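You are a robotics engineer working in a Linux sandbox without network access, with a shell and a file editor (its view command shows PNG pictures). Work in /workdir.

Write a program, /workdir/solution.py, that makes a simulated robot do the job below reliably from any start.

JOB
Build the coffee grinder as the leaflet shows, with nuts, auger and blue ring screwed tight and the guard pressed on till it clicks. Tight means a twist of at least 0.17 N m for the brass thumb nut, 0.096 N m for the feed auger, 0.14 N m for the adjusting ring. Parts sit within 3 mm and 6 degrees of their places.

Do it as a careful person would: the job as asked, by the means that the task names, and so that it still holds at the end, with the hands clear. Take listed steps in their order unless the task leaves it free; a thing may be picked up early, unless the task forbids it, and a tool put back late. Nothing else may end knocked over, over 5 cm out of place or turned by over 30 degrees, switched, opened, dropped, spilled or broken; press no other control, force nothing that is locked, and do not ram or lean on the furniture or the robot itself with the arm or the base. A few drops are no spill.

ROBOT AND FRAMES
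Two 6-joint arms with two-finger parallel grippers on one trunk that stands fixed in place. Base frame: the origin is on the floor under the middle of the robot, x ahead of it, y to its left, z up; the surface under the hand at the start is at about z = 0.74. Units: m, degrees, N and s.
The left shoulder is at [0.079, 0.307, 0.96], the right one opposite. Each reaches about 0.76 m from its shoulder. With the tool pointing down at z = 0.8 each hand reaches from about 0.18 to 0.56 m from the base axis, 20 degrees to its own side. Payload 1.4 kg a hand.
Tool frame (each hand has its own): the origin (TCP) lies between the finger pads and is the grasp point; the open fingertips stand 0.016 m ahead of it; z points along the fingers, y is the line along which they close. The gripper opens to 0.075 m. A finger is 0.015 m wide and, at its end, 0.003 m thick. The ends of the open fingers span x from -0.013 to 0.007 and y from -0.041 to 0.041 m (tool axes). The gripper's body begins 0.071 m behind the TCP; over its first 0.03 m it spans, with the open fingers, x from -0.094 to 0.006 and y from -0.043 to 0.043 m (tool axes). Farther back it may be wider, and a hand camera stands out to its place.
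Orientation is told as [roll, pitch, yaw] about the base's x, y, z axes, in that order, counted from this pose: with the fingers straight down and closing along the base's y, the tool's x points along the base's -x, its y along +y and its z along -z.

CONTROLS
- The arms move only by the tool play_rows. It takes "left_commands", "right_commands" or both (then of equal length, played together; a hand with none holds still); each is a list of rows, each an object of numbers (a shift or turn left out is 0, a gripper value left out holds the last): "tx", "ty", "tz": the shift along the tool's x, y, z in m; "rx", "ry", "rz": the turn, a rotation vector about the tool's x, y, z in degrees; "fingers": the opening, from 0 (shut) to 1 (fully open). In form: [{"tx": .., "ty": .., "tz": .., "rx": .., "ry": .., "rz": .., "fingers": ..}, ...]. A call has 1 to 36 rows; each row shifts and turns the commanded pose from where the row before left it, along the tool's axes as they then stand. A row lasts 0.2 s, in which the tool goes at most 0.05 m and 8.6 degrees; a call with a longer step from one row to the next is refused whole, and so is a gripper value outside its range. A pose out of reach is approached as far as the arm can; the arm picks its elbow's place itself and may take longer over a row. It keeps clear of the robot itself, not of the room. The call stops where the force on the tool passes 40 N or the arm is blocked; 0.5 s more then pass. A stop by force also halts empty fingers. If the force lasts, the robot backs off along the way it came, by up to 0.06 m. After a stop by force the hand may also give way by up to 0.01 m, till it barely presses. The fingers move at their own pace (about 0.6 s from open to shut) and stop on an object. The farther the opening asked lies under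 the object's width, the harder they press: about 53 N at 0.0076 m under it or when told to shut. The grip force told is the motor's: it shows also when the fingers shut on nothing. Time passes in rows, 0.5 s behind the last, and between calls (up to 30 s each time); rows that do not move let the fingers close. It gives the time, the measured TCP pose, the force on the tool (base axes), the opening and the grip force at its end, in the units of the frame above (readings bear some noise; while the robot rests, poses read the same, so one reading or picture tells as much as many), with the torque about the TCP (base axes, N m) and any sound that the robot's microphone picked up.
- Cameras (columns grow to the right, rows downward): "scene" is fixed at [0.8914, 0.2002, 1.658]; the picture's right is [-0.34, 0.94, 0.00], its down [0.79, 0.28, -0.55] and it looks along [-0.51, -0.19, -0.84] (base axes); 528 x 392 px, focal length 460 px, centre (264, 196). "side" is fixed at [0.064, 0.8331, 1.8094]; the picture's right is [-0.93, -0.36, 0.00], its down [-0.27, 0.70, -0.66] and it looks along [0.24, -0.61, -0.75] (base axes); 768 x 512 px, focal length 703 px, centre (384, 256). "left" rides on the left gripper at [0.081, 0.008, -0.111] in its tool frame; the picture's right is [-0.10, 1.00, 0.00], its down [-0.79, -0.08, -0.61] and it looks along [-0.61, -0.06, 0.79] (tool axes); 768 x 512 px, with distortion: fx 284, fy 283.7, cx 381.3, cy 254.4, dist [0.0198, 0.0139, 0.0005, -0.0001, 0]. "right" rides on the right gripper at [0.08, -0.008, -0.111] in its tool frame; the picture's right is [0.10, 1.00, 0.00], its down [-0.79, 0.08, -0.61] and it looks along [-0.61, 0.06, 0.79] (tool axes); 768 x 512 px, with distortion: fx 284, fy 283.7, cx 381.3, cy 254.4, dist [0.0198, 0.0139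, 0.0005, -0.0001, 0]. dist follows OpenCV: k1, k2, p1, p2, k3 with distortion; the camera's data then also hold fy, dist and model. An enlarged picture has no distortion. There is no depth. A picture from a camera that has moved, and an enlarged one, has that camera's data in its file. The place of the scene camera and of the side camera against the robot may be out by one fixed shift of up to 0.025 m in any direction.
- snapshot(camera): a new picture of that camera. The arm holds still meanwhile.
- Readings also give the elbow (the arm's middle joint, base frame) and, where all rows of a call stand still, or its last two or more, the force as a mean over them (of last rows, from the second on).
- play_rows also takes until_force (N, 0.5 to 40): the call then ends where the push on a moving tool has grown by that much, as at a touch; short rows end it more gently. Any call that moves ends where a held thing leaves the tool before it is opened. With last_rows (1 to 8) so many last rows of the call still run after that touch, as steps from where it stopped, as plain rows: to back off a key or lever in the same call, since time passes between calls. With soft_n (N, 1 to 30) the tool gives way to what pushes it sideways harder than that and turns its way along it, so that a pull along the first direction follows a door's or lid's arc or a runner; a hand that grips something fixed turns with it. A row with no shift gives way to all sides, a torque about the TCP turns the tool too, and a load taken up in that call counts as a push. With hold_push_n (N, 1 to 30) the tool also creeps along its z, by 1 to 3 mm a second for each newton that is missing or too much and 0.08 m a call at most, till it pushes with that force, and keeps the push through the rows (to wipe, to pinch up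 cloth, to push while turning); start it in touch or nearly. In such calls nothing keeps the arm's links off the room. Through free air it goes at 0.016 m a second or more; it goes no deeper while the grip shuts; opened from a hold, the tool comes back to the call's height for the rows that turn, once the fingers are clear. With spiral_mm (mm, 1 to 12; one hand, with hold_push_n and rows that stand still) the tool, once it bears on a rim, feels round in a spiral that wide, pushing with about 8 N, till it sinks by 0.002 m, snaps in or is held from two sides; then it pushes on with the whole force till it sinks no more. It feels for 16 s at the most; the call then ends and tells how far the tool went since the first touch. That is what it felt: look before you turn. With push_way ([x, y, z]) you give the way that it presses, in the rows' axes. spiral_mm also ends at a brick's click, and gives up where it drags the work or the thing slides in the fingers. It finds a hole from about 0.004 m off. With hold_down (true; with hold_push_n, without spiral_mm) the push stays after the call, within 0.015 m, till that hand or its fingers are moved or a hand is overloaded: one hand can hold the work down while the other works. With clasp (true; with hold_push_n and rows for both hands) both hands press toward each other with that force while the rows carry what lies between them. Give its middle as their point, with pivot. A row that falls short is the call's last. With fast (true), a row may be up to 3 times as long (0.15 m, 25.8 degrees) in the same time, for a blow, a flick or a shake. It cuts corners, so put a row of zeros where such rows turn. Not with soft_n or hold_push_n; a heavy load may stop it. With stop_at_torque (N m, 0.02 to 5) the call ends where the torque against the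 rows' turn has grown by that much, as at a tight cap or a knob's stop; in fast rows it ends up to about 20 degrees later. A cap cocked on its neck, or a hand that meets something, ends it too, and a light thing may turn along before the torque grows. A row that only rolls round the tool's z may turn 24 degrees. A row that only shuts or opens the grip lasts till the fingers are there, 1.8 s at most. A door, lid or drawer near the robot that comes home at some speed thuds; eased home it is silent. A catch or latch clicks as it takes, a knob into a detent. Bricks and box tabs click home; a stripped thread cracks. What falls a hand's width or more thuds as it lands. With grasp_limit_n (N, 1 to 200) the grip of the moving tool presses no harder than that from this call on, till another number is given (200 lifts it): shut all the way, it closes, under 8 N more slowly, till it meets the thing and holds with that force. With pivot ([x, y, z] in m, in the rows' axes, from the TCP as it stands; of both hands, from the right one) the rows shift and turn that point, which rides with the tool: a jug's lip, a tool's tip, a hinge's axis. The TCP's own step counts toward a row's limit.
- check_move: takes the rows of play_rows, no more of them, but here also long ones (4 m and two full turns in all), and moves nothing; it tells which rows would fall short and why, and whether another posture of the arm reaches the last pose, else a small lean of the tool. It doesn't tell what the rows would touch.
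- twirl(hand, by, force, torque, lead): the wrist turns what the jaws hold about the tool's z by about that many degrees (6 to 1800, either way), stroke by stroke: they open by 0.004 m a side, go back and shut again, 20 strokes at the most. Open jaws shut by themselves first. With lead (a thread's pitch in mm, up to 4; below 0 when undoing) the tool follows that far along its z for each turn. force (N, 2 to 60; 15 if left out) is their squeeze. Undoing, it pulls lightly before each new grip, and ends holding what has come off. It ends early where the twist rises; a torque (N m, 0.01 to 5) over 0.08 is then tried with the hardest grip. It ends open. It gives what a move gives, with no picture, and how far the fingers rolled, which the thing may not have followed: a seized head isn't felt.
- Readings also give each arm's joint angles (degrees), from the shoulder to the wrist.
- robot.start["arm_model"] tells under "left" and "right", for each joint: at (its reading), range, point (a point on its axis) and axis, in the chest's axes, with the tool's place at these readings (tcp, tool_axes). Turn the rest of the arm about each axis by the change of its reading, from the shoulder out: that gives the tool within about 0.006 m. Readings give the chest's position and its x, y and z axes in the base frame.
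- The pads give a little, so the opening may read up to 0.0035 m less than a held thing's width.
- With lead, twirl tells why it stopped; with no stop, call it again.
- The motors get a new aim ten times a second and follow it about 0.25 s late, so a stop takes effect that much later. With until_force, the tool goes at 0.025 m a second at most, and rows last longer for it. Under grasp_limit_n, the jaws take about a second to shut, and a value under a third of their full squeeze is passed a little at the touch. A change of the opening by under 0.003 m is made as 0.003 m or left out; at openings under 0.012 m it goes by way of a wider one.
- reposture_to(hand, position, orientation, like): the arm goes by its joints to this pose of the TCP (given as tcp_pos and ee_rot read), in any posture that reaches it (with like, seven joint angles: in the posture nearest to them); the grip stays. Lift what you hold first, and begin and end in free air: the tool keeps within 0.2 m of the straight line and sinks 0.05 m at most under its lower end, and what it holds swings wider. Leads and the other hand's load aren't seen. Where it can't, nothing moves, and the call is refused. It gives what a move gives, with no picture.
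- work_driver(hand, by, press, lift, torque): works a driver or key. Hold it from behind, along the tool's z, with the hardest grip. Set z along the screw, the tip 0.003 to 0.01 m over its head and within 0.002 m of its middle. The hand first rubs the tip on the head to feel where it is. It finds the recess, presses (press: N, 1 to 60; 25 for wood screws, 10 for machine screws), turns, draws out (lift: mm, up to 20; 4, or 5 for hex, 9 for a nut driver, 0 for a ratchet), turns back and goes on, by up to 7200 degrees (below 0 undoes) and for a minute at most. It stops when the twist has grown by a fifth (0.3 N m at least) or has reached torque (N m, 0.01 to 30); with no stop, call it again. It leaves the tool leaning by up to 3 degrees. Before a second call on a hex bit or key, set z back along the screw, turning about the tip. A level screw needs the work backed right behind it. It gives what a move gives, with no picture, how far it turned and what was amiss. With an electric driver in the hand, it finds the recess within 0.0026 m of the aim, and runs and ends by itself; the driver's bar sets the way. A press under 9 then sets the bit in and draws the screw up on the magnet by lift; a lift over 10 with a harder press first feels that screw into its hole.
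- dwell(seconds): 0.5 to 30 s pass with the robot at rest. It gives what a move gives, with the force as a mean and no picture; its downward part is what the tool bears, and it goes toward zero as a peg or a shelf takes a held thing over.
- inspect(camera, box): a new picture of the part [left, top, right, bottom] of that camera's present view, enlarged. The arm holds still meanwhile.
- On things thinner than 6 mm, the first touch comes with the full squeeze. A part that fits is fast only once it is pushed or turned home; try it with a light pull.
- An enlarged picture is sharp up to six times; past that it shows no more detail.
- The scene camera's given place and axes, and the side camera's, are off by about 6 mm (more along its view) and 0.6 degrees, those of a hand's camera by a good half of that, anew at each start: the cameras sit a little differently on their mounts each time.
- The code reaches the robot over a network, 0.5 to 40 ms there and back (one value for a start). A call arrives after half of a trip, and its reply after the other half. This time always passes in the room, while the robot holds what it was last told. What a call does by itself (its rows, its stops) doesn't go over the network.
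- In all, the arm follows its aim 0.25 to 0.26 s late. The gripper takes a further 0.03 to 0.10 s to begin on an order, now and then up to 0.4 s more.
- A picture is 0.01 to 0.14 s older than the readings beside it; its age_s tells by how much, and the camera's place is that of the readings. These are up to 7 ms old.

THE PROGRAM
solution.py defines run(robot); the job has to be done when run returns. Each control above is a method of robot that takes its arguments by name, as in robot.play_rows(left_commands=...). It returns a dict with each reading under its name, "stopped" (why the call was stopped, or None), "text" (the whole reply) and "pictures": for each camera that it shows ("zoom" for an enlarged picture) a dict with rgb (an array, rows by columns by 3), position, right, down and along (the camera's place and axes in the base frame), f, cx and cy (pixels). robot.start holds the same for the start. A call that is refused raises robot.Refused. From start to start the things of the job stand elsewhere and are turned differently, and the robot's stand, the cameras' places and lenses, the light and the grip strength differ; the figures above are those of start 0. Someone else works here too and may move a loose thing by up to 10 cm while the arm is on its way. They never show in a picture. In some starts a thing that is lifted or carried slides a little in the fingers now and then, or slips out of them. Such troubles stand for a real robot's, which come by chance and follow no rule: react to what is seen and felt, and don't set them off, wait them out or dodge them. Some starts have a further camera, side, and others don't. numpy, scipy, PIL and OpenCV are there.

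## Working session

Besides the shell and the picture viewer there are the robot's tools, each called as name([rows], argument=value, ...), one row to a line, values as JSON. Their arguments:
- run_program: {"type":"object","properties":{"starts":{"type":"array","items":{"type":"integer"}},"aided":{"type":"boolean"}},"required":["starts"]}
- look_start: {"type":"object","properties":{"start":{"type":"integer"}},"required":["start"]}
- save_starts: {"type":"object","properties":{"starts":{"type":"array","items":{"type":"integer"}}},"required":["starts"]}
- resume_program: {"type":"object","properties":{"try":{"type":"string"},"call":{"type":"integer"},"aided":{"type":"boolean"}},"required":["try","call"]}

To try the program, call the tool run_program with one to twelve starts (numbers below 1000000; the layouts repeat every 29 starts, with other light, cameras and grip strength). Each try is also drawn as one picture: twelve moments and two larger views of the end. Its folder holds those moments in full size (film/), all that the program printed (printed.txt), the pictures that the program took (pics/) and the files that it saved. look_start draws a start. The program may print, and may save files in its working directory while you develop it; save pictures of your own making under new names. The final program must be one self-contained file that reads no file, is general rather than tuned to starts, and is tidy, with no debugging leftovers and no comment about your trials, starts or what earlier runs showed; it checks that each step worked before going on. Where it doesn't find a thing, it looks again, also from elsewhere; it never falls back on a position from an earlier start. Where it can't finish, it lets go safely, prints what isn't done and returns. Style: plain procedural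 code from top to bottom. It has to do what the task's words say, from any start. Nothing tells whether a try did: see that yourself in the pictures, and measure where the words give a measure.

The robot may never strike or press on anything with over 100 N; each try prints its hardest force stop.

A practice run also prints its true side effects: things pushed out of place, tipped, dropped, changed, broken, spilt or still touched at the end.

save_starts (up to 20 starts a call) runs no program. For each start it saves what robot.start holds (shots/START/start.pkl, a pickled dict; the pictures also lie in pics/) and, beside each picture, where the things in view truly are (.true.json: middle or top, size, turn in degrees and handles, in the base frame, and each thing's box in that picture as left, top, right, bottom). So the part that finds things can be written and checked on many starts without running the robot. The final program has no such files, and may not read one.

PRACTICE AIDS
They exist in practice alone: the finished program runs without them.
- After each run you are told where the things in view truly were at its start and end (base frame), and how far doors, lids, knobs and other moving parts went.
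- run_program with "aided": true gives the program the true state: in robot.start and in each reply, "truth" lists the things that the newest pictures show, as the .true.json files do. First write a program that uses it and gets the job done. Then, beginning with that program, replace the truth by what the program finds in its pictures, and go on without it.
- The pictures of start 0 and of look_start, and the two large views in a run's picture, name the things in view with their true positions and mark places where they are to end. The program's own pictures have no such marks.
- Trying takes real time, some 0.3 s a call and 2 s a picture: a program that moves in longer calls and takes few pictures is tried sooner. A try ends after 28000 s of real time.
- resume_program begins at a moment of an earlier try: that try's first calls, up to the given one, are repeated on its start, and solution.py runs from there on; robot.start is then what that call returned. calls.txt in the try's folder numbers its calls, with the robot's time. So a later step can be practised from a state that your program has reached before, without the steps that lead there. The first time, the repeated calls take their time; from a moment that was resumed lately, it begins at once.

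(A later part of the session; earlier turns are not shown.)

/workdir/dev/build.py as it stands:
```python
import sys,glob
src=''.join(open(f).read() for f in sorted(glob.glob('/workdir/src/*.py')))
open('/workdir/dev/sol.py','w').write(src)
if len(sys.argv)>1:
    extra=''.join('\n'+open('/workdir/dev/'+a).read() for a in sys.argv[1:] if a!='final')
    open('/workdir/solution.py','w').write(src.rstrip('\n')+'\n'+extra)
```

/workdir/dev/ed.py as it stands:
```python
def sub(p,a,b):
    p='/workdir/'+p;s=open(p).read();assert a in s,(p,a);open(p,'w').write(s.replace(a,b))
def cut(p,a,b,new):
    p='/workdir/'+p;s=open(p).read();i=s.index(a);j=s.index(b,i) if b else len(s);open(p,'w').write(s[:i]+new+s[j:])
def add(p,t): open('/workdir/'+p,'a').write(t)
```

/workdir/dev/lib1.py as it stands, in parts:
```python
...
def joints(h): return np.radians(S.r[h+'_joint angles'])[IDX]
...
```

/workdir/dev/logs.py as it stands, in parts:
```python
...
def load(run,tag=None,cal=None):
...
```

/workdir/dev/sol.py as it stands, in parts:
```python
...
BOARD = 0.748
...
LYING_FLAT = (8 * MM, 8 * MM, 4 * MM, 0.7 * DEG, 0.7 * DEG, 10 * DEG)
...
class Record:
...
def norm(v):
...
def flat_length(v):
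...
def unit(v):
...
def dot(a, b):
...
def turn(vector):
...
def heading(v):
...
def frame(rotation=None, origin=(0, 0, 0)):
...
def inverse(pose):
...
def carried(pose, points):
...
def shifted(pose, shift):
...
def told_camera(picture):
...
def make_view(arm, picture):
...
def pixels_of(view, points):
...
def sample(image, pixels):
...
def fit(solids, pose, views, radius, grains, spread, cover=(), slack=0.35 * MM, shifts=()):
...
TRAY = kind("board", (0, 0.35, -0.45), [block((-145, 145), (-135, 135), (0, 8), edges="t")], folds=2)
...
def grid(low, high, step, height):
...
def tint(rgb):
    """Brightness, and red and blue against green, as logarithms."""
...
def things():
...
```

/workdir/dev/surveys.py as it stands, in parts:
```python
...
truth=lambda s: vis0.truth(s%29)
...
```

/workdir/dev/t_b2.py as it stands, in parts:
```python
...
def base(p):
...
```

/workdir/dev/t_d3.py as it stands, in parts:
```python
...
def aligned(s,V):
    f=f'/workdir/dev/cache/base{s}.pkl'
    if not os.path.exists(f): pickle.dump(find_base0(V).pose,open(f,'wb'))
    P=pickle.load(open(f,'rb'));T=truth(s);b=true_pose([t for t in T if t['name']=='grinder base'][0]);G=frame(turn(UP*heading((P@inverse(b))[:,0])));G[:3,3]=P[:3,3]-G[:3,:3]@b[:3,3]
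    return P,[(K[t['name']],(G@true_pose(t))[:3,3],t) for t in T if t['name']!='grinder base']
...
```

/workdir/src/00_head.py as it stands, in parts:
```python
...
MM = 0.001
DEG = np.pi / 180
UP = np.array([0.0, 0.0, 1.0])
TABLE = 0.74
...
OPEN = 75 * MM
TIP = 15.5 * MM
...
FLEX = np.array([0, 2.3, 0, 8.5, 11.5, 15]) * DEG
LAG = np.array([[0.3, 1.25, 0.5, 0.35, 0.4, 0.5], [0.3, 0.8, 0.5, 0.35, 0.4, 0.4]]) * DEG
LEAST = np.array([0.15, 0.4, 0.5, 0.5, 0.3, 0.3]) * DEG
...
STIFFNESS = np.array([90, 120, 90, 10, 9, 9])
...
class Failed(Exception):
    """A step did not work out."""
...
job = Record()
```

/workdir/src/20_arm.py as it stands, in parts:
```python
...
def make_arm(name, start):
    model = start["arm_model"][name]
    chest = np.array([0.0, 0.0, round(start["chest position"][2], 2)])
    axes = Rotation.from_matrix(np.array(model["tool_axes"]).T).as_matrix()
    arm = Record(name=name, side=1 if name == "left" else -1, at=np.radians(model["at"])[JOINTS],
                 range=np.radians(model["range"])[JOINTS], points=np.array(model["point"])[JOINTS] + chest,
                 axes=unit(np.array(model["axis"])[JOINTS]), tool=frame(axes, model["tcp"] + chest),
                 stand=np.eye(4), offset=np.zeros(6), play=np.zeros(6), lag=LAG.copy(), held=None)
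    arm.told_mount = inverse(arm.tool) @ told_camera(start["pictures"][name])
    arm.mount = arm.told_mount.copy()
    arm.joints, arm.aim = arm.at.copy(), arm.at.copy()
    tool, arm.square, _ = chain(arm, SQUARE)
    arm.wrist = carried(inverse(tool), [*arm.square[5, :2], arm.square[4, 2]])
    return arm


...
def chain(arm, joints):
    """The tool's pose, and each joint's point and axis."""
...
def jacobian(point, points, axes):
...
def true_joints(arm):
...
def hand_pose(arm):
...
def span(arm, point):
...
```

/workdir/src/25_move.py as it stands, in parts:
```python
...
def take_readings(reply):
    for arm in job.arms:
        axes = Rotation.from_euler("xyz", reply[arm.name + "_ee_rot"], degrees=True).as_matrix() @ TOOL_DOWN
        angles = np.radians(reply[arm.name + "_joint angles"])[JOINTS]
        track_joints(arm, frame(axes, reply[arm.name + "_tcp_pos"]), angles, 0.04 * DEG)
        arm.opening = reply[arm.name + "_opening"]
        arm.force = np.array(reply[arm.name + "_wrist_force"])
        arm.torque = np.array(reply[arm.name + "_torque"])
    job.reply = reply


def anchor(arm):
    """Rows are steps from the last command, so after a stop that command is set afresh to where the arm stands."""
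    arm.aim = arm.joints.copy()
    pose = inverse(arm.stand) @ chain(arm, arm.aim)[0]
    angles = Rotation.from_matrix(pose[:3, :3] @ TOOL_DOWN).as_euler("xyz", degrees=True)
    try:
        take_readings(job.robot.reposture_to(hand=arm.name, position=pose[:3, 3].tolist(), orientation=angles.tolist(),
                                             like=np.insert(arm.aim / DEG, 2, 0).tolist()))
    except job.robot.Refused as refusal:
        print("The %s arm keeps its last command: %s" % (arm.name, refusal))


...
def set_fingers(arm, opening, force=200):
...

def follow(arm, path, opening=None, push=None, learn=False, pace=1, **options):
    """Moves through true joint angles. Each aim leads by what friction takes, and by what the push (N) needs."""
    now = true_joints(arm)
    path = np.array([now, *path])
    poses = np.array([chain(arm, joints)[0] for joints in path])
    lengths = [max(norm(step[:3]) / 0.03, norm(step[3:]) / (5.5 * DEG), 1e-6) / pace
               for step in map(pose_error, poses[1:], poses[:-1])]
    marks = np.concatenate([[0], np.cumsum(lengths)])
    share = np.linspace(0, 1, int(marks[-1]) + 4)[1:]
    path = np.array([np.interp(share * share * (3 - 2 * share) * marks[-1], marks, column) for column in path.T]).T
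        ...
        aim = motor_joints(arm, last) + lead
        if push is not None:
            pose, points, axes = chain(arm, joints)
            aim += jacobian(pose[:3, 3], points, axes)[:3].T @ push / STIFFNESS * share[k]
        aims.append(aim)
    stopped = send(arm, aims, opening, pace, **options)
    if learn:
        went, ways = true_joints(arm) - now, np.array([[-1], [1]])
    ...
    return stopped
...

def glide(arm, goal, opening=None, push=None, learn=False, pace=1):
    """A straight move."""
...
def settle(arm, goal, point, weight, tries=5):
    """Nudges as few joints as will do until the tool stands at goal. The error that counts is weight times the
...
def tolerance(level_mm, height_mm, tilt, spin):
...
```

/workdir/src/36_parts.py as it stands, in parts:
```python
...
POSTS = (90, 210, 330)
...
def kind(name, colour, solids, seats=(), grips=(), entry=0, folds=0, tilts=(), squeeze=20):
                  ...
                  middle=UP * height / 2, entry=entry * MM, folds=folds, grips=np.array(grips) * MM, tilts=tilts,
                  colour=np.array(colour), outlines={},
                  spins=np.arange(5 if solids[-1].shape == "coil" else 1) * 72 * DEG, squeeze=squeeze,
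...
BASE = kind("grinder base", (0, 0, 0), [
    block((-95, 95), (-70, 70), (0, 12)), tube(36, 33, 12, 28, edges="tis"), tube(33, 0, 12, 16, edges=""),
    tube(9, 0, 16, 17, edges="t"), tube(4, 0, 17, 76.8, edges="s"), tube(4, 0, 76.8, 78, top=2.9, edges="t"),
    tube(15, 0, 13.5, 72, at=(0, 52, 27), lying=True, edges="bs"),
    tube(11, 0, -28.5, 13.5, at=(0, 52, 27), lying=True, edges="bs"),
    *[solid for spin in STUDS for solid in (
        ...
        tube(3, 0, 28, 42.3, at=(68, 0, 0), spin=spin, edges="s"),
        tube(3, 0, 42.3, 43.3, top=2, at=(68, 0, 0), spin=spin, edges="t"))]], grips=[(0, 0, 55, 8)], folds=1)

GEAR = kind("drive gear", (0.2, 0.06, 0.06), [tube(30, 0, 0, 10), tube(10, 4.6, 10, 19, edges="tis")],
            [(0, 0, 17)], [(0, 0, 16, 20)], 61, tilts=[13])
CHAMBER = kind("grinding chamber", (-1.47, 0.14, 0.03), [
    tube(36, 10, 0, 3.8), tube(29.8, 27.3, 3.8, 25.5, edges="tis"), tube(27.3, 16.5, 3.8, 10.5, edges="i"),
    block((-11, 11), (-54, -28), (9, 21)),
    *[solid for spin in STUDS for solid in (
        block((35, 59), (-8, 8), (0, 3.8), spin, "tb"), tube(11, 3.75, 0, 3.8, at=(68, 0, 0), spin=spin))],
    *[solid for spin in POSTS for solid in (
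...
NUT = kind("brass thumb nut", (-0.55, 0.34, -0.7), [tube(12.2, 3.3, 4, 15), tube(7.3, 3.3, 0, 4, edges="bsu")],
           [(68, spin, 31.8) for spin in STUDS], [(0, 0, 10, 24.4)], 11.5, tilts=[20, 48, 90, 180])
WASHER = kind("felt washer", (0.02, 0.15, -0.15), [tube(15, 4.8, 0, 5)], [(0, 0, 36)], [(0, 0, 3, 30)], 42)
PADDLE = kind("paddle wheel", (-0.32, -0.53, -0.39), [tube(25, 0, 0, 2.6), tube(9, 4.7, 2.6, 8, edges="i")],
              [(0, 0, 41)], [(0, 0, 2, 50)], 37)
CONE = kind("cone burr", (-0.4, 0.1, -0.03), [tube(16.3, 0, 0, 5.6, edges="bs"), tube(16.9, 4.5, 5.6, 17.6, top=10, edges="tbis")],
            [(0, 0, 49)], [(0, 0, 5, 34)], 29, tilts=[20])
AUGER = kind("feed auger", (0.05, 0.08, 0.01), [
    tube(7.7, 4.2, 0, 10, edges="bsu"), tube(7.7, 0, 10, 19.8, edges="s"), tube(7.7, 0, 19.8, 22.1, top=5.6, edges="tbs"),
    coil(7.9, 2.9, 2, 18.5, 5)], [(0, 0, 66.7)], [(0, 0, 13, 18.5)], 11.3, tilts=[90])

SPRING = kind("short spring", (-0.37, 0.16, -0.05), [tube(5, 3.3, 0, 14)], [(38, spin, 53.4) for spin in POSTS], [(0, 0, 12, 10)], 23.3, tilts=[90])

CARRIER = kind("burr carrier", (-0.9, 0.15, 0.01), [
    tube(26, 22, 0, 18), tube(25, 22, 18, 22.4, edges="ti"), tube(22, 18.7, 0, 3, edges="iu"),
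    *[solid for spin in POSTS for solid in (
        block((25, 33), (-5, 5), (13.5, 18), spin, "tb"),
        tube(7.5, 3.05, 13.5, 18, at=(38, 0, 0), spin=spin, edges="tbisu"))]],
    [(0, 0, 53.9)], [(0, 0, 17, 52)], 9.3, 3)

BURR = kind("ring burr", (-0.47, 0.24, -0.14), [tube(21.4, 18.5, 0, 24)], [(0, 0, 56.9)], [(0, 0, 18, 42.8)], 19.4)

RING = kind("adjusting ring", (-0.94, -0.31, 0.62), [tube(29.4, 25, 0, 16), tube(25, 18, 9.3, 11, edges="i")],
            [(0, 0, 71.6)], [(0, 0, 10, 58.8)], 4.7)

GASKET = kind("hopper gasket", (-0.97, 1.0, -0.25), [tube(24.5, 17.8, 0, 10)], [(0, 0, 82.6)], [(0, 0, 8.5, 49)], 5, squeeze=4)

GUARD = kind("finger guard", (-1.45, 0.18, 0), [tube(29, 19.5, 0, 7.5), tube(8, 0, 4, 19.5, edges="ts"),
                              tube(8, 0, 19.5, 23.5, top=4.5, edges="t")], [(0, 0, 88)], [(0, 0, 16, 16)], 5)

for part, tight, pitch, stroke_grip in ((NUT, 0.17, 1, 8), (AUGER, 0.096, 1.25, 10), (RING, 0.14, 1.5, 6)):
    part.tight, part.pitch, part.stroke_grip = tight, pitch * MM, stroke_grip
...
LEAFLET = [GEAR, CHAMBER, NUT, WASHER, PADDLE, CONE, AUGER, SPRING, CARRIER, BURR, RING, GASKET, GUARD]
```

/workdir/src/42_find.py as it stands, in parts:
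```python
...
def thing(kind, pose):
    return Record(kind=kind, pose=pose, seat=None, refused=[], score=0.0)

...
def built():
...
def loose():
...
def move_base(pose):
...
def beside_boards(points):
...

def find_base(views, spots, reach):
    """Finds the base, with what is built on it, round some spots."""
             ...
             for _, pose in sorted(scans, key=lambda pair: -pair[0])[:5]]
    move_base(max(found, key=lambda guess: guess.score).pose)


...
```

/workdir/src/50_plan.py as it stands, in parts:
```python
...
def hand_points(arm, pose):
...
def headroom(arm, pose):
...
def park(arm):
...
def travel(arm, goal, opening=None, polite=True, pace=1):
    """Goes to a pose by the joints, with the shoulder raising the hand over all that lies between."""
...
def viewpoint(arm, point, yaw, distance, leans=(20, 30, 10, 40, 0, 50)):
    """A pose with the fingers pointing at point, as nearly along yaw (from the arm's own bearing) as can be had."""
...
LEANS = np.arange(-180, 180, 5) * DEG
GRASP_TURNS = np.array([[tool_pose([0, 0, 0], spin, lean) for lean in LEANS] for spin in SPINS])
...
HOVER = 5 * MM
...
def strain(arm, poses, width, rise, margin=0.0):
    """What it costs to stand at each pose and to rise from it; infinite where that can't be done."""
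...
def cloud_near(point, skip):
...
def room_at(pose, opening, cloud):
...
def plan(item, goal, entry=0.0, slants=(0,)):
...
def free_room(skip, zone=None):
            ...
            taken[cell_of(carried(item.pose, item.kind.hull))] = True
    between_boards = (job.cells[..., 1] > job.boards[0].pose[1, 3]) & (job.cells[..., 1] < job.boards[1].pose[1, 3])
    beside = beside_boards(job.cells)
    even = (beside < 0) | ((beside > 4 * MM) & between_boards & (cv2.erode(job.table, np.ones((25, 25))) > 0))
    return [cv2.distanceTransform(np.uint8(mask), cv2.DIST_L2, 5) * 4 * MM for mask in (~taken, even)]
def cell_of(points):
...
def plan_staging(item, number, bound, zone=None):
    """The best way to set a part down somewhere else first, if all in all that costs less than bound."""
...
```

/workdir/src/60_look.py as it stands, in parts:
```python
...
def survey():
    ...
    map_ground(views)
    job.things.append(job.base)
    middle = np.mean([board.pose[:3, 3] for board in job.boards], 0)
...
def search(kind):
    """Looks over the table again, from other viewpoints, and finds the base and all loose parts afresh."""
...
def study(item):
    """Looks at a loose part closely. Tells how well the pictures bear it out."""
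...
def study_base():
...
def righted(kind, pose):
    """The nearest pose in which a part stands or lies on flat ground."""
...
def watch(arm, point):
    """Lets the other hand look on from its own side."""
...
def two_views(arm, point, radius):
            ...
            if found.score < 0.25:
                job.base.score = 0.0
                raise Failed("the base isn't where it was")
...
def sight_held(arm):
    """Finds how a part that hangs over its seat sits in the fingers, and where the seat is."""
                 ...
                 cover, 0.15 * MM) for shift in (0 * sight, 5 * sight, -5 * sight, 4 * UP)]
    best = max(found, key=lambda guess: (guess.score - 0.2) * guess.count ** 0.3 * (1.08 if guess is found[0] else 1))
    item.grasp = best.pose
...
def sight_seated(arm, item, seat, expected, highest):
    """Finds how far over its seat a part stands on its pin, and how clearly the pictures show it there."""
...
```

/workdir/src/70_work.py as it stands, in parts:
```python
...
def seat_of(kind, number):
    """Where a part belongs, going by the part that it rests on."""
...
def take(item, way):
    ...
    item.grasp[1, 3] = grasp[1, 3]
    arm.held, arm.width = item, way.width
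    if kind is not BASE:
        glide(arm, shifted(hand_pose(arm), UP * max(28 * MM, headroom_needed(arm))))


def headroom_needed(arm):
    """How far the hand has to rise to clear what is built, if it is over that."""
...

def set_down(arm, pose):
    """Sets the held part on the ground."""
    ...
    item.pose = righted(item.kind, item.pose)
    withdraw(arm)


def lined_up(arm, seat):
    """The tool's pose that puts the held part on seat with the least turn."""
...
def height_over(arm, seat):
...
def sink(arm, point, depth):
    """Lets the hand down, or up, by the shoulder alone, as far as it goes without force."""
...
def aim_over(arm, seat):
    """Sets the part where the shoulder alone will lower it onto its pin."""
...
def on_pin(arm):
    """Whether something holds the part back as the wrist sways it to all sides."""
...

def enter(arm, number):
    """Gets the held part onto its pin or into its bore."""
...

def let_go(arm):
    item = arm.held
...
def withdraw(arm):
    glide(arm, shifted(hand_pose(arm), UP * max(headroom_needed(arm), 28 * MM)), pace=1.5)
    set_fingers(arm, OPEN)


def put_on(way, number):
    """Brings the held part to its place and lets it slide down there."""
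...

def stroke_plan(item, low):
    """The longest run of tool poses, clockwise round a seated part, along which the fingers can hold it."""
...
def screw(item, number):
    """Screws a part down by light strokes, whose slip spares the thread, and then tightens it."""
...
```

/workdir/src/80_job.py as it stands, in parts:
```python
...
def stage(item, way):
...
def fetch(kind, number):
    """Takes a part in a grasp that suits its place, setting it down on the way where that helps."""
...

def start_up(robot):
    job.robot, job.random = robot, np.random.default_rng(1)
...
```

```bash
cd /workdir; cat > /tmp/e1.py <<'EOF'
import sys; sys.path.insert(0,'/workdir/dev')
from ed import *
sub('src/00_head.py','LAG = np.array([[0.3, 1.25, 0.5, 0.35, 0.4, 0.5], [0.3, 0.8, 0.5, 0.35, 0.4, 0.4]]) * DEG','LAG = np.array([[0.25, 1.05, 0.45, 0.4, 0.42, 0.42], [0.25, 0.8, 0.45, 0.4, 0.42, 0.4]]) * DEG')
P='src/36_parts.py'
sub(P,'[(38, spin, 53.4) for spin in POSTS], [(0, 0, 12, 10)], 23.3','[(38, spin, 53.6) for spin in POSTS], [(0, 0, 12, 10)], 23.1')
sub(P,'[(0, 0, 53.9)], [(0, 0, 17, 52)], 9.3, 3)','[(0, 0, 54.3)], [(0, 0, 17, 52)], 8.9, 3)')
sub(P,'[(0, 0, 56.9)], [(0, 0, 18, 42.8)], 19.4)','[(0, 0, 57.2)], [(0, 0, 18, 42.8)], 19.6)')
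sub(P,'[(0, 0, 71.6)], [(0, 0, 10, 58.8)], 4.7)','[(0, 0, 71.8)], [(0, 0, 10, 58.8)], 9.4)')
sub(P,'[(0, 0, 82.6)], [(0, 0, 8.5, 49)], 5, squeeze=4)','[(0, 0, 82.8)], [(0, 0, 8.5, 49)], 5, squeeze=4)')
cut(P,'for part, tight, pitch','LARGE =','''# Threads: the twist that counts as tight (N m), the pitch, and the grip (N) while running down.
for part, tight, pitch, stroke_grip in ((NUT, 0.17, 1, 8), (AUGER, 0.096, 1.25, 10), (RING, 0.14, 1.5, 6)):
    part.tight, part.pitch, part.stroke_grip = tight, pitch * MM, stroke_grip

# Where the fingertips press a part home: the radius and the height on it, and the most force (N).
for part, radius, height, force in ((GEAR, 8, 19, 8), (CHAMBER, 28.5, 25.5, 10), (WASHER, 8, 5, 6), (PADDLE, 8, 8, 6),
                                    (CONE, 8, 17.6, 8), (CARRIER, 23.5, 22.4, 8), (BURR, 20, 24, 8), (GASKET, 21, 10, 16),
                                    (GUARD, 24, 7.5, 33)):
    part.crown, part.crown_height, part.push = radius * MM, height * MM, force

''')
sub(P,'colour=np.array(colour), outlines={},','colour=np.array(colour), outlines={}, tight=0, push=0,')
sub('src/20_arm.py','lag=LAG.copy(), held=None)','lag=LAG.copy(), push=np.zeros(3), held=None)')
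M='src/25_move.py'
sub(M,'''    job.reply = reply
''','''    job.clicked |= "click" in reply["text"]
    job.reply = reply
''')
sub(M,'''    arm.aim = arm.joints.copy()
    pose = inv''','''    arm.aim, arm.push = arm.joints.copy(), np.zeros(3)
    pose = inv''')
sub(M,'def follow(arm, path, opening=None, push=None,','def follow(arm, path, opening=None, push=0 * UP,')
sub(M,'def glide(arm, goal, opening=None, push=None,','def glide(arm, goal, opening=None, push=0 * UP,')
sub(M,'''        if push is not None:
            pose, points, axes = chain(arm, joints)
            aim += jacobian(pose[:3, 3], points, axes)[:3].T @ push / STIFFNESS * share[k]
        aims.append(aim)
''','''        pose, points, axes = chain(arm, joints)
        force = arm.push + (push - arm.push) * min((k + 1) / 3, 1)
        aims.append(aim + jacobian(carried(pose, UP * TIP), points, axes)[:3].T @ force / STIFFNESS)
    arm.push = push
''')
F='src/42_find.py'
sub(F,'''    move_base(max(found, key=lambda guess: guess.score).pose)
''','''    if not found:
        raise Failed("the base isn't found")
    move_base(max(found, key=lambda guess: guess.score).pose)
    job.base_lost = False
''')
L='src/60_look.py'
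sub(L,'job.base.score = 0.0','job.base_lost = True')
sub(L,'(1.08 if guess is found[0] else 1)','(1.2 if guess is found[0] else 1)')
W='src/70_work.py'
sub(W,'''    if kind is not BASE:
        glide(arm, shifted(hand_pose(arm), UP * max(28 * MM, headroom_needed(arm))))
''','''    if kind is not BASE:
        rise(arm)
''')
cut(W,'def headroom_needed','def set_down','''def rise(arm, pace=1):
    """Lifts the hand straight up; if it is over what is built, then clear of that."""
    pose = hand_pose(arm)
    top = max(carried(item.pose, item.kind.hull)[:, 2].max() for item in built())
    needed = (top + 8 * MM - hand_points(arm, pose)[:, 2].min()) * (flat_length(pose[:3, 3] - job.base.pose[:3, 3]) < 0.09)
    glide(arm, shifted(pose, UP * max(needed, 28 * MM)), pace=pace)


''')
sub(W,'''    glide(arm, shifted(hand_pose(arm), UP * max(headroom_needed(arm), 28 * MM)), pace=1.5)
''','''    rise(arm, 1.5)
''')
cut(W,'def enter(','def let_go','''def has_entered(arm, number):
    """Whether the held part, let down, is on its pin or in its bore. Where something stopped it, the pictures tell."""
    kind = arm.held.kind
    if height_over(arm, seat_of(kind, number)) < max(kind.entry - 4.5 * MM, 1.5 * MM) and arm.force[2] < 2.5 and not kind.tight:
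        return kind is not SPRING or on_pin(arm)
    follow(arm, [true_joints(arm)])
    sight_held(arm)
    offset = (hand_pose(arm) @ arm.held.grasp - seat_of(kind, number))[:3, 3]
    return offset[2] < kind.entry - 2 * MM and flat_length(offset) < 2 * MM


def enter(arm, number):
    """Gets the held part onto its pin or into its bore."""
    item, kind = arm.held, arm.held.kind
    for aside in (0, 0, 1, 1j, -1, -1j):
        if sight_held(arm) < 0.12:
            raise Failed("the %s isn't seen in the fingers" % kind.name)
        seat = seat_of(kind, number)
        aim_over(arm, shifted(seat, np.array([aside.real, aside.imag, 0]) * 1.3 * MM))
        sink(arm, item.grasp[:3, 3], height_over(arm, seat) - max(kind.entry - 7 * MM, -1 * MM))
        if has_entered(arm, number):
            return seat_of(kind, number)
        glide(arm, shifted(hand_pose(arm), UP * (kind.entry + HOVER + 3 * MM - height_over(arm, seat))))
    raise Failed("the %s doesn't go onto its place" % kind.name)


''')
cut(W,'def put_on(','def stroke_plan','''def confirm(arm, item, number, highest):
    """Looks, if need be from other sides too, whether a part is on its pin. Tells how far it stands over its seat."""
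    for yaw in (None, -50, 50):
        seat = seat_of(item.kind, number)
        if yaw:
            travel(arm, viewpoint(arm, seat[:3, 3] + item.kind.middle, yaw * DEG, 0.07), OPEN)
        height, score = sight_seated(arm, item, seat, 0, highest)
        if score > (0.2 if yaw else 0.24):
            return height
    item.seat = None
    raise Failed("the %s isn't on its place" % item.kind.name)


def put_on(way, number):
    """Brings the held part to its place and lets it slide down there."""
    arm = way.arm
    item, kind = arm.held, arm.held.kind
    travel(arm, shifted(way.place @ way.grasp @ inverse(item.grasp), UP * (kind.entry + 12 * MM)), pace=1.5)
    watch(arm, way.place[:3, 3] + UP * kind.entry / 2)
    seat = enter(arm, number)
    depth = max(way.stop, kind.entry - 7 * MM) if kind.tight else way.stop or -1 * MM
    glide(arm, shifted(lined_up(arm, seat), UP * depth))
    let_go(arm)
    drop = item.pose[2, 3] - seat[2, 3]
    item.pose = shifted(item.pose, -UP * drop)
    withdraw(arm)
    return confirm(arm, item, number, max(drop, 0) + 3 * MM)


def press_plan(item, top, avoid):
    """The handiest arm and pose that set both fingertips on a part's crown, turned away from the poses to avoid."""
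    opening, poses = 2 * item.kind.crown - 2 * MM, GRASP_TURNS.copy()
    corner = poses[..., :3, 2] * TIP - poses[..., :3, 0] * np.clip(poses[..., 2:3, 0] * 0.1, -5 * MM, 5 * MM)
    poses[..., :3, 3] = top - corner
    costs = np.array([strain(arm, poses, opening, 30 * MM, 2 * DEG) for arm in job.arms])
    costs += ((LEANS - 11 * DEG) / (15 * DEG)) ** 2 + sum(3 * (poses[..., :3, 1] @ bad[:3, 1]) ** 2 for bad in avoid)
    cloud = cloud_near(top, item)
    for k in np.argsort(costs.ravel())[:400]:
        index = np.unravel_index(k, costs.shape)
        if np.isfinite(costs[index]) and room_at(poses[index[1:]], opening, cloud) > 1.5 * MM:
            return job.arms[index[0]], poses[index[1:]], opening
    raise Failed("no hand can press on the %s" % item.kind.name)


def press(item, number, height, avoid):
    """Presses a part down with the fingertips, harder and harder, until it clicks or the force is spent."""
    kind, seat = item.kind, seat_of(item.kind, number)
    arm, pose, opening = press_plan(item, seat[:3, 3] + UP * (height + kind.crown_height), avoid)
    avoid.append(pose)
    travel(arm, shifted(pose, UP * 20 * MM), OPEN, pace=1.5)
    watch(arm, seat[:3, 3])
    pose = shifted(pose, -UP * height)
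    height = confirm(arm, item, number, kind.entry)
    pose = shifted(pose, (seat_of(kind, number) - seat)[:3, 3] + UP * height)
    set_fingers(arm, opening)
    glide(arm, shifted(pose, UP * 4 * MM), learn=True)
    settle(arm, shifted(pose, UP * 4 * MM), UP * TIP, tolerance(1.3, 2.5, 3, 8), 4)
    glide(arm, shifted(pose, -UP * 1 * MM))
    job.clicked = False
    for force in np.linspace(0, kind.push, 2 + kind.push // 6)[1:]:
        low = (hand_pose(arm) - pose)[2, 3]
        glide(arm, shifted(pose, UP * (low - 1 * MM)), push=-UP * force)
        if job.clicked or arm.force[2] > kind.push:
            break
    item.clicked |= job.clicked
    follow(arm, [true_joints(arm)])
    withdraw(arm)
    return confirm(arm, item, number, max(height, 0) + 2 * MM)


''')
sub(W,'''            withdraw(arm)
            return sight_seated(arm, item, seat, 0, 3 * MM)
''','''            withdraw(arm)
            return confirm(arm, item, number, 3 * MM)
''')
sub(F,'refused=[], score=0.0)','refused=[], score=0.0, clicked=False)')
J='src/80_job.py'
cut(J,'def start_up',None,'''def recover():
    """Puts back what a hand still holds and gets the hands clear of the work."""
    for arm in job.arms:
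        item = arm.held
        if item and item is not job.base and arm.opening > arm.grip_width - 3 * MM:
            rise(arm)
            set_down(arm, item.home)
        elif item or headroom(arm, hand_pose(arm)) < 8 * MM:
            arm.width = max(arm.width * bool(item), arm.opening)
            if item:
                let_go(arm)
                item.pose = righted(item.kind, item.pose)
            set_fingers(arm, arm.width + 5 * MM)
            withdraw(arm)


def persist(step, *arguments):
    """Tries a step again and again, clearing up after each mishap."""
    for _ in range(7):
        try:
            recover()
            if job.base_lost:
                search(BASE)
            return step(*arguments)
        except (Failed, job.robot.Refused, ValueError, IndexError, cv2.error) as mishap:
            print("Trying again:", mishap)
    raise Failed("the tries are used up")


def base_goal():
    """The spot in the lane between the boards where both arms can work on the base, and the ground it sweeps on the way."""
    start, beside = job.base.pose[:3, 3], beside_boards(job.cells)
    inland = cv2.distanceTransform(job.table, cv2.DIST_L2, 5) * 4 * MM
    lane = (inland > 0.105) & between_boards(job.cells) & (beside < 0.2) & (job.cells[..., 0] < start[0])
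    cost = sum(np.maximum(flat_length(job.cells - arm.square[0]), 0.43) for arm in job.arms) / 2
    cost += 3 * np.maximum(BASE.radius + 20 * MM - beside, 0) + 0.15 * flat_length(job.cells - start)
    best = np.unravel_index(np.where(lane, cost, np.inf).argmin(), cost.shape)
    goal = np.array([*job.cells[best][:2], TABLE])
    if not lane[best] or np.mean([max(span(arm, start), 0.45) for arm in job.arms]) < cost[best] + 0.02:
        return None, None
    along = np.clip(dot((job.cells - start)[..., :2], (goal - start)[:2]) / flat_length(goal - start) ** 2, 0, 1)
    return goal, flat_length(job.cells - start - along[..., None] * (goal - start)) < BASE.radius + 6 * MM


def drag(goal):
    """Draws the base over the table by its shaft."""
    way = plan(job.base, shifted(job.base.pose, (goal - job.base.pose[:3, 3]) * [1, 1, 0]))
    if way is None:
        return
    take(job.base, way)
    arm, shaft = way.arm, carried(job.base.grasp, BASE.grips[0, :3])
    start = hand_pose(arm)
    whole = (goal - carried(start, shaft)) * [1, 1, 0]
    for _ in range(12):
        done = dot(carried(hand_pose(arm), shaft) - carried(start, shaft), unit(whole))
        if done > norm(whole) - 12 * MM:
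            break
        glide(arm, shifted(start, unit(whole) * min(done + 35 * MM, norm(whole))), push=unit(whole) * 11)
    let_go(arm)
    withdraw(arm)
    job.base.pose = frame(None, [*carried(job.base.pose, BASE.grips[0, :3])[:2], TABLE])
    study_base()


def bring_base():
    """Draws the base into good reach of both arms, after clearing its way."""
    goal, zone = base_goal()
    if goal is None:
        return
    for item in sorted(loose(), key=lambda item: -item.kind.radius):
        if zone[cell_of(carried(item.pose, item.kind.hull))].any():
            if study(item) < 0.25:
                job.lost.append(thing(item.kind, item.pose))
                search(item.kind)
                raise Failed("the %s isn't where it was" % item.kind.name)
            way = plan_staging(item, 0, np.inf, zone)
            if way is None:
                return
            stage(item, way)
    study_base()
    drag(goal)


def fit_part(kind, number):
    """Puts one part on, unless it is on already, and screws or presses it home."""
    seat = seat_of(kind, number)
    on = [item for item in built() if item.kind is kind and flat_length((item.pose - seat)[:3, 3]) < 10 * MM]
    if on:
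        item, height = on[0], (on[0].pose - seat)[2, 3]
    else:
        way = fetch(kind, number)
        item, job.clicked = way.arm.held, False
        height = put_on(way, number)
        item.clicked = job.clicked
    pressed = []
    if kind.tight:
        height = screw(item, number)
    while kind.push and len(pressed) < 2 and (height > 2 * MM or kind in (GASKET, GUARD) and not (pressed or item.clicked)):
        height = press(item, number, height, pressed)
    if height > 3.5 * MM and kind is not SPRING or kind is GUARD and not item.clicked:
        raise Failed("the %s isn't home" % kind.name)


def start_up(robot):
    job.robot, job.random = robot, np.random.default_rng(1)
    job.arms = [make_arm(name, robot.start) for name in ("right", "left")]
    job.base = thing(BASE, np.eye(4))
    job.base.seat = np.eye(4)
    job.things, job.fittings, job.lost, job.searches = [], [], [], 0
    job.clicked, job.base_lost = False, False
    take_readings(robot.start)
    for arm in job.arms:
        arm.lens = make_view(arm, robot.start["pictures"][arm.name])
    for arm in job.arms:
        anchor(arm)


def run(robot):
    start_up(robot)
    steps = [(kind, number) for kind in LEAFLET for number in range(len(kind.seats))]
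    try:
        persist(survey)
        persist(bring_base)
        while steps:
            persist(fit_part, *steps[0])
            steps.pop(0)
    except Failed:
        print("Not done:", ", ".join(kind.name for kind, _ in steps))
    try:
        persist(lambda: [park(arm) for arm in job.arms])
    except Failed:
        print("The hands could not be parked.")
    if not steps:
        print("The grinder is built.")
''')
sub(W,'arm.held, arm.width = item, way.width','arm.held, arm.width, arm.grip_width = item, way.width, arm.opening')
sub('src/20_arm.py','push=np.zeros(3), held=None)','push=np.zeros(3),\n                 held=None, width=0.0)')
sub(F,'def find_base(','''def between_boards(points):
    right, left = [board.pose[:3, 3] for board in job.boards]
    return (dot(points - right, left - right) > 0) & (dot(points - left, left - right) < 0)


def find_base(''')
PL='src/50_plan.py'
sub(PL,'''    between_boards = (job.cells[..., 1] > job.boards[0].pose[1, 3]) & (job.cells[..., 1] < job.boards[1].pose[1, 3])
''','')
sub(PL,'& between_boards & ','& between_boards(job.cells) & ')
sub(P,'grips=[(0, 0, 55, 8)], folds=1)','grips=[(0, 0, 55, 8)], folds=1, squeeze=60)')
EOF
python3 /tmp/e1.py && python3 dev/build.py && cat dev/t_d3.py dev/t_d2.py | head -70
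```

```text
from t_d2 import *
def board_gap(points):
    return np.min([np.max(np.abs(carried(inverse(b.pose),points)[...,:2])-TRAY.solids[0].half[:2],-1) for b in job.boards],0)
def aligned(s,V):
    f=f'/workdir/dev/cache/base{s}.pkl'
    if not os.path.exists(f): pickle.dump(find_base0(V).pose,open(f,'wb'))
    P=pickle.load(open(f,'rb'));T=truth(s);b=true_pose([t for t in T if t['name']=='grinder base'][0]);G=frame(turn(UP*heading((P@inverse(b))[:,0])));G[:3,3]=P[:3,3]-G[:3,:3]@b[:3,3]
    return P,[(K[t['name']],(G@true_pose(t))[:3,3],t) for t in T if t['name']!='grinder base']
if __name__=='__main__':
  for s in (31,35,42,45,50,51):
    V,pairs=get(s);map_ground(V);P,T=aligned(s,V);t=time.time()
    g=chart(V,(0.2,-0.56),(0.8,0.66));mid=np.mean([b.pose[:3,3] for b in job.boards],0)
    allowed=((board_gap(g.cells)<0.05)|((board_gap(g.cells)<0.16)&(np.abs(g.cells[...,1]-mid[1])<0.2)&(np.abs(g.cells[...,0]-mid[0])<0.19)))&(clearance(placed(BASE.solids,P),g.cells+UP*6*MM)>5*MM)
    out=[]
    for k in [CHAMBER,GUARD,CARRIER,RING,GASKET,PADDLE,GEAR,BURR,NUT,CONE,WASHER,AUGER,SPRING]:
        sp=likely_spots(k,g,allowed,30)
        if k is GUARD: p=sp[0];allowed&=np.linalg.norm((g.cells-p)[...,:2],axis=-1)>k.radius+6*MM;out.append('guard %s'%colour_of(k,frame(None,p),views_on(V,p,0.03,4)))
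        for kk,p,tt in T:
            if kk is k:
                d=np.linalg.norm((sp-p)[:,:2],axis=1);out.append('%s %d(%d)'%(k.name.split()[-1][:4],d.argmin(),d.min()/MM))
                allowed&=np.linalg.norm((g.cells-p)[...,:2],axis=-1)>min(k.radius,0.05)+4*MM
    print(s,'%.1f'%(time.time()-t),*out)
from surveys import *
K={k.name:k for k in [BASE]+LEAFLET}
def true_pose(t):
    k=K[t['name']];R=turn(UP*t['yaw']*DEG);p=np.array(t['centre'])-UP*t['size'][2]/2
    if k is CHAMBER: p+=R@[0,.0045,0]
    if k is CARRIER: p-=R@[0,.0095,0]
    return frame(R,p)
def find_base0(V):
    c=np.mean([b.pose[:3,3] for b in job.boards],0);out=[]
    for dx in (-0.03,0.05,0.13):
        cc=c+[dx,0,0];out+=scan(BASE,edge_patches(views_on(V,cc,0.06,4),cc,0.17,3*MM),cc,0.045)[:3]
    out.sort(key=lambda p:-p[0])
    F=[fit(BASE.solids,p,views_on(V,p[:3,3],0.06,6),0.13,(3,2,1),LYING_FLAT) for sc,p in out[:4]]
    print('base scan',[round(float(o[0]),2) for o in out],'fit',[round(f.score,2) for f in F],(F[0].pose[:3,3]-c)/MM)
    return max(F,key=lambda f:f.score)
if __name__=='__main__':
  rows={}
  for s in (31,35,42,45,50,51):
    V,pairs=get(s);map_ground(V);t=time.time();f=find_base0(V);T=truth(s)
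    b=[t for t in T if t['name']=='grinder base'][0];G=f.pose@inverse(true_pose(b));print(s,'%.1fs'%(time.time()-t),(f.pose[:3,3]-true_pose(b)[:3,3])/MM,turn_vector(G[:3,:3])/DEG)
    G=frame(turn(UP*heading(G[:,0])))@np.eye(4);G[:3,3]=f.pose[:3,3]-G[:3,:3]@true_pose(b)[:3,3]
    for t in T:
        k=K.get(t['name'])
        if k in (None,BASE): continue
        c=carried(G,t['centre']) if k not in (CHAMBER,CARRIER) else (G@true_pose(t))[:3,3];c[2]=ground_height(c);t0=time.time()
        W=views_on(V,c,k.radius,4);gr=(2 if k is CHAMBER else 1.2)*MM
        r=scan(k,edge_patches(W,c,extent(k)+0.016,gr),c,0.014);t1=time.time()
        F=[fit(k.solids,p,W,extent(k)+k.height/2,(1.2,0.8),LYING_ANYHOW if k.tilts else LYING_FLAT) for sc,p in r[:3]];f=max(F,key=lambda f:f.score)
        col=colour_of(k,f.pose,W);ct=carried(f.pose,k.middle)
        rows.setdefault(k.name,[]).append('%d scan %.2f fit %.2f d %s dz %.1f tilt %d/%d col %s t %.2f %.2f'%(s,r[0][0],f.score,np.round((ct-c)[:2]/MM),(ct[2]-t['centre'][2])/MM,slant(f.pose)/DEG,t['tilt'],col,t1-t0,time.time()-t1))
  for k,v in rows.items(): print(k);print('\n'.join('   '+x for x in v))
```

```bash
cd /workdir; cat > /tmp/e2.py <<'EOF'
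import sys; sys.path.insert(0,'/workdir/dev')
from ed import *
sub('src/60_look.py','job.things.append(job.base)','job.things = [job.base]')
sub('src/80_job.py','''    take(job.base, way)
''','''    take(job.base, way)
    job.base_lost = True
''')
EOF
python3 /tmp/e2.py; python3 dev/build.py
cat > dev/mkboards.py <<'EOF'
from t_d2 import *
out={}
for s in range(29):
    S=pickle.load(open(f'/workdir/shots/{s}/start.pkl','rb'));p=S['pictures']['scene'];T=truth(s)
    g=lambda n:np.array([t for t in T if t['name']==n][0]['centre'])
    W,P=g('felt washer'),g('paddle wheel');yaw=heading(P-W)-np.arctan2(80,-10)
    v=Record(rgb=p['rgb'],f=p['f'],fy=p['f'],cx=p['cx'],cy=p['cy'],dist=np.zeros(5),pose=told_camera(p),opening=None)
    cells=grid((0.14,-0.62),(0.84,0.72),4*MM,BOARD);c=tint(sample(v.rgb,pixels_of(v,cells)))
    mid=c[(np.abs(cells[...,0]-W[0]-0.05)<0.12)&(np.abs(cells[...,1]-W[1]+0.1)<0.4)&(c[...,0]>4.3)];t0=np.median(mid[mid[:,1]<np.percentile(mid[:,1],10)+0.1],0);c=c-t0
    green=np.float32((np.abs(c[...,1])<0.1)&(np.abs(c[...,2])<0.15)&(c[...,0]>-1));wood=np.float32((c[...,1]>0.12)&(c[...,2]<-0.12))
    shape=grid((-0.2,-0.2),(0.2,0.2),4*MM,0)+[2*MM,2*MM,0];yaws=np.arange(-30,31,1)*DEG;sc=[]
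    for y in yaws:
        o=np.max(np.abs(shape@turn(UP*y))[...,:2]-TRAY.solids[0].half[:2],-1);i_,o_=np.float32((o<0)&(o>-0.04)),np.float32((o>0)&(o<0.025))
        sc.append(cv2.filter2D(wood,-1,i_/i_.sum())+cv2.filter2D(green,-1,o_/o_.sum()))
    sc=np.array(sc);B=[]
    for _ in range(2):
        k,i,j=np.unravel_index(sc.argmax(),sc.shape);sc[:,:,np.abs(cells[0,:,1]-cells[i,j,1])<0.3]=0
        B.append(fit(TRAY.solids,frame(turn(UP*yaws[k]),[*cells[i,j,:2],TABLE]),[v],0.22,(3,2),LYING_FLAT).pose)
    B.sort(key=lambda b:b[1,3]);B=[frame(turn(UP*heading(b[:,0])),[*b[:2,3],TABLE]) for b in B]
    off=((W+P)/2-carried(B[1],[-0.015,-0.055,0]))*[1,1,0]
    out[s]=[shifted(b,off) for b in B];print(s,np.round(off/MM),'yaw %.0f %.0f %.0f'%(yaw/DEG,heading(B[1][:,0])/DEG,heading(B[0][:,0])/DEG),np.round(carried(inverse(B[1]),B[0][:3,3])/MM),np.round(carried(inverse(out[s][1]),g('grinder base'))/MM))
pickle.dump(out,open('cache/boards.pkl','wb'))
EOF
cd dev; python3 mkboards.py
```

```text
0 [-14.   7.   0.] yaw 0 0 0 [   1. -542.    0.] [  82. -271.   39.]
1 [-3. -0.  0.] yaw 0 -0 1 [   7. -542.    0.] [  27. -284.   39.]
2 [-22.   5.   0.] yaw 0 -0 6 [  -3. -543.    0.] [  66. -288.   39.]
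3 [-6.  0.  0.] yaw -3 -4 -1 [   6. -548.    0.] [  15. -288.   39.]
4 [13. -9.  0.] yaw -1 -1 -0 [  -6. -552.    0.] [   0. -265.   39.]
5 [ -4. -13.   0.] yaw -3 -3 2 [  15. -527.    0.] [   4. -271.   39.]
6 [ 13. -13.   0.] yaw 0 0 -0 [  -1. -541.    0.] [  95. -268.   39.]
7 [-14.  -3.   0.] yaw 0 -0 0 [   2. -537.    0.] [  19. -271.   39.]
8 [22.  2.  0.] yaw 1 -0 -12 [ -25. -519.    0.] [   1. -263.   39.]
9 [-15.  21.   0.] yaw 5 4 -5 [ -69. -513.    0.] [ -19. -287.   39.]
10 [ 9. 36.  0.] yaw 0 -2 1 [   1. -515.    0.] [  74. -280.   39.]
11 [  0. -14.   0.] yaw -1 -2 0 [   1. -543.    0.] [  64. -285.   39.]
12 [ 1. 18.  0.] yaw 0 -0 -1 [  -2. -522.    0.] [  21. -264.   39.]
13 [ 20. -21.   0.] yaw 2 2 -0 [ -17. -548.    0.] [  14. -320.   39.]
14 [-7. -9.  0.] yaw 0 0 -2 [ -15. -553.    0.] [  29. -283.   39.]
15 [-9. 10.  0.] yaw 0 -1 -1 [   1. -549.    0.] [  17. -279.   39.]
16 [8. 2. 0.] yaw -5 -5 1 [  32. -530.    0.] [  45. -270.   39.]
17 [-14. -10.   0.] yaw 1 2 1 [   2. -526.    0.] [  10. -261.   39.]
18 [-1. 38.  0.] yaw 0 -0 0 [  -2. -519.    0.] [  62. -255.   39.]
19 [-0.  2.  0.] yaw 0 0 0 [   1. -546.    0.] [   7. -257.   39.]
20 [-11. -16.   0.] yaw 0 0 1 [   0. -539.    0.] [  73. -263.   39.]
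21 [-7. -9.  0.] yaw 0 0 0 [  -1. -543.    0.] [   4. -284.   39.]
22 [ 4. 18.  0.] yaw -6 -5 -0 [  52. -539.    0.] [  13. -285.   39.]
23 [ 1. 16.  0.] yaw 0 -0 5 [  27. -552.    0.] [  -5. -272.   39.]
24 [-4. -7.  0.] yaw 0 0 0 [   2. -541.    0.] [  77. -270.   39.]
25 [-19.  18.   0.] yaw -1 -1 -0 [   5. -531.    0.] [  52. -267.   39.]
26 [-11. -10.   0.] yaw -3 -2 1 [  27. -556.    0.] [  17. -293.   39.]
27 [17.  2.  0.] yaw -1 -0 1 [  -8. -544.    0.] [  14. -278.   39.]
28 [  3. -22.   0.] yaw 0 -0 -0 [   0. -529.    0.] [  54. -265.   39.]
```

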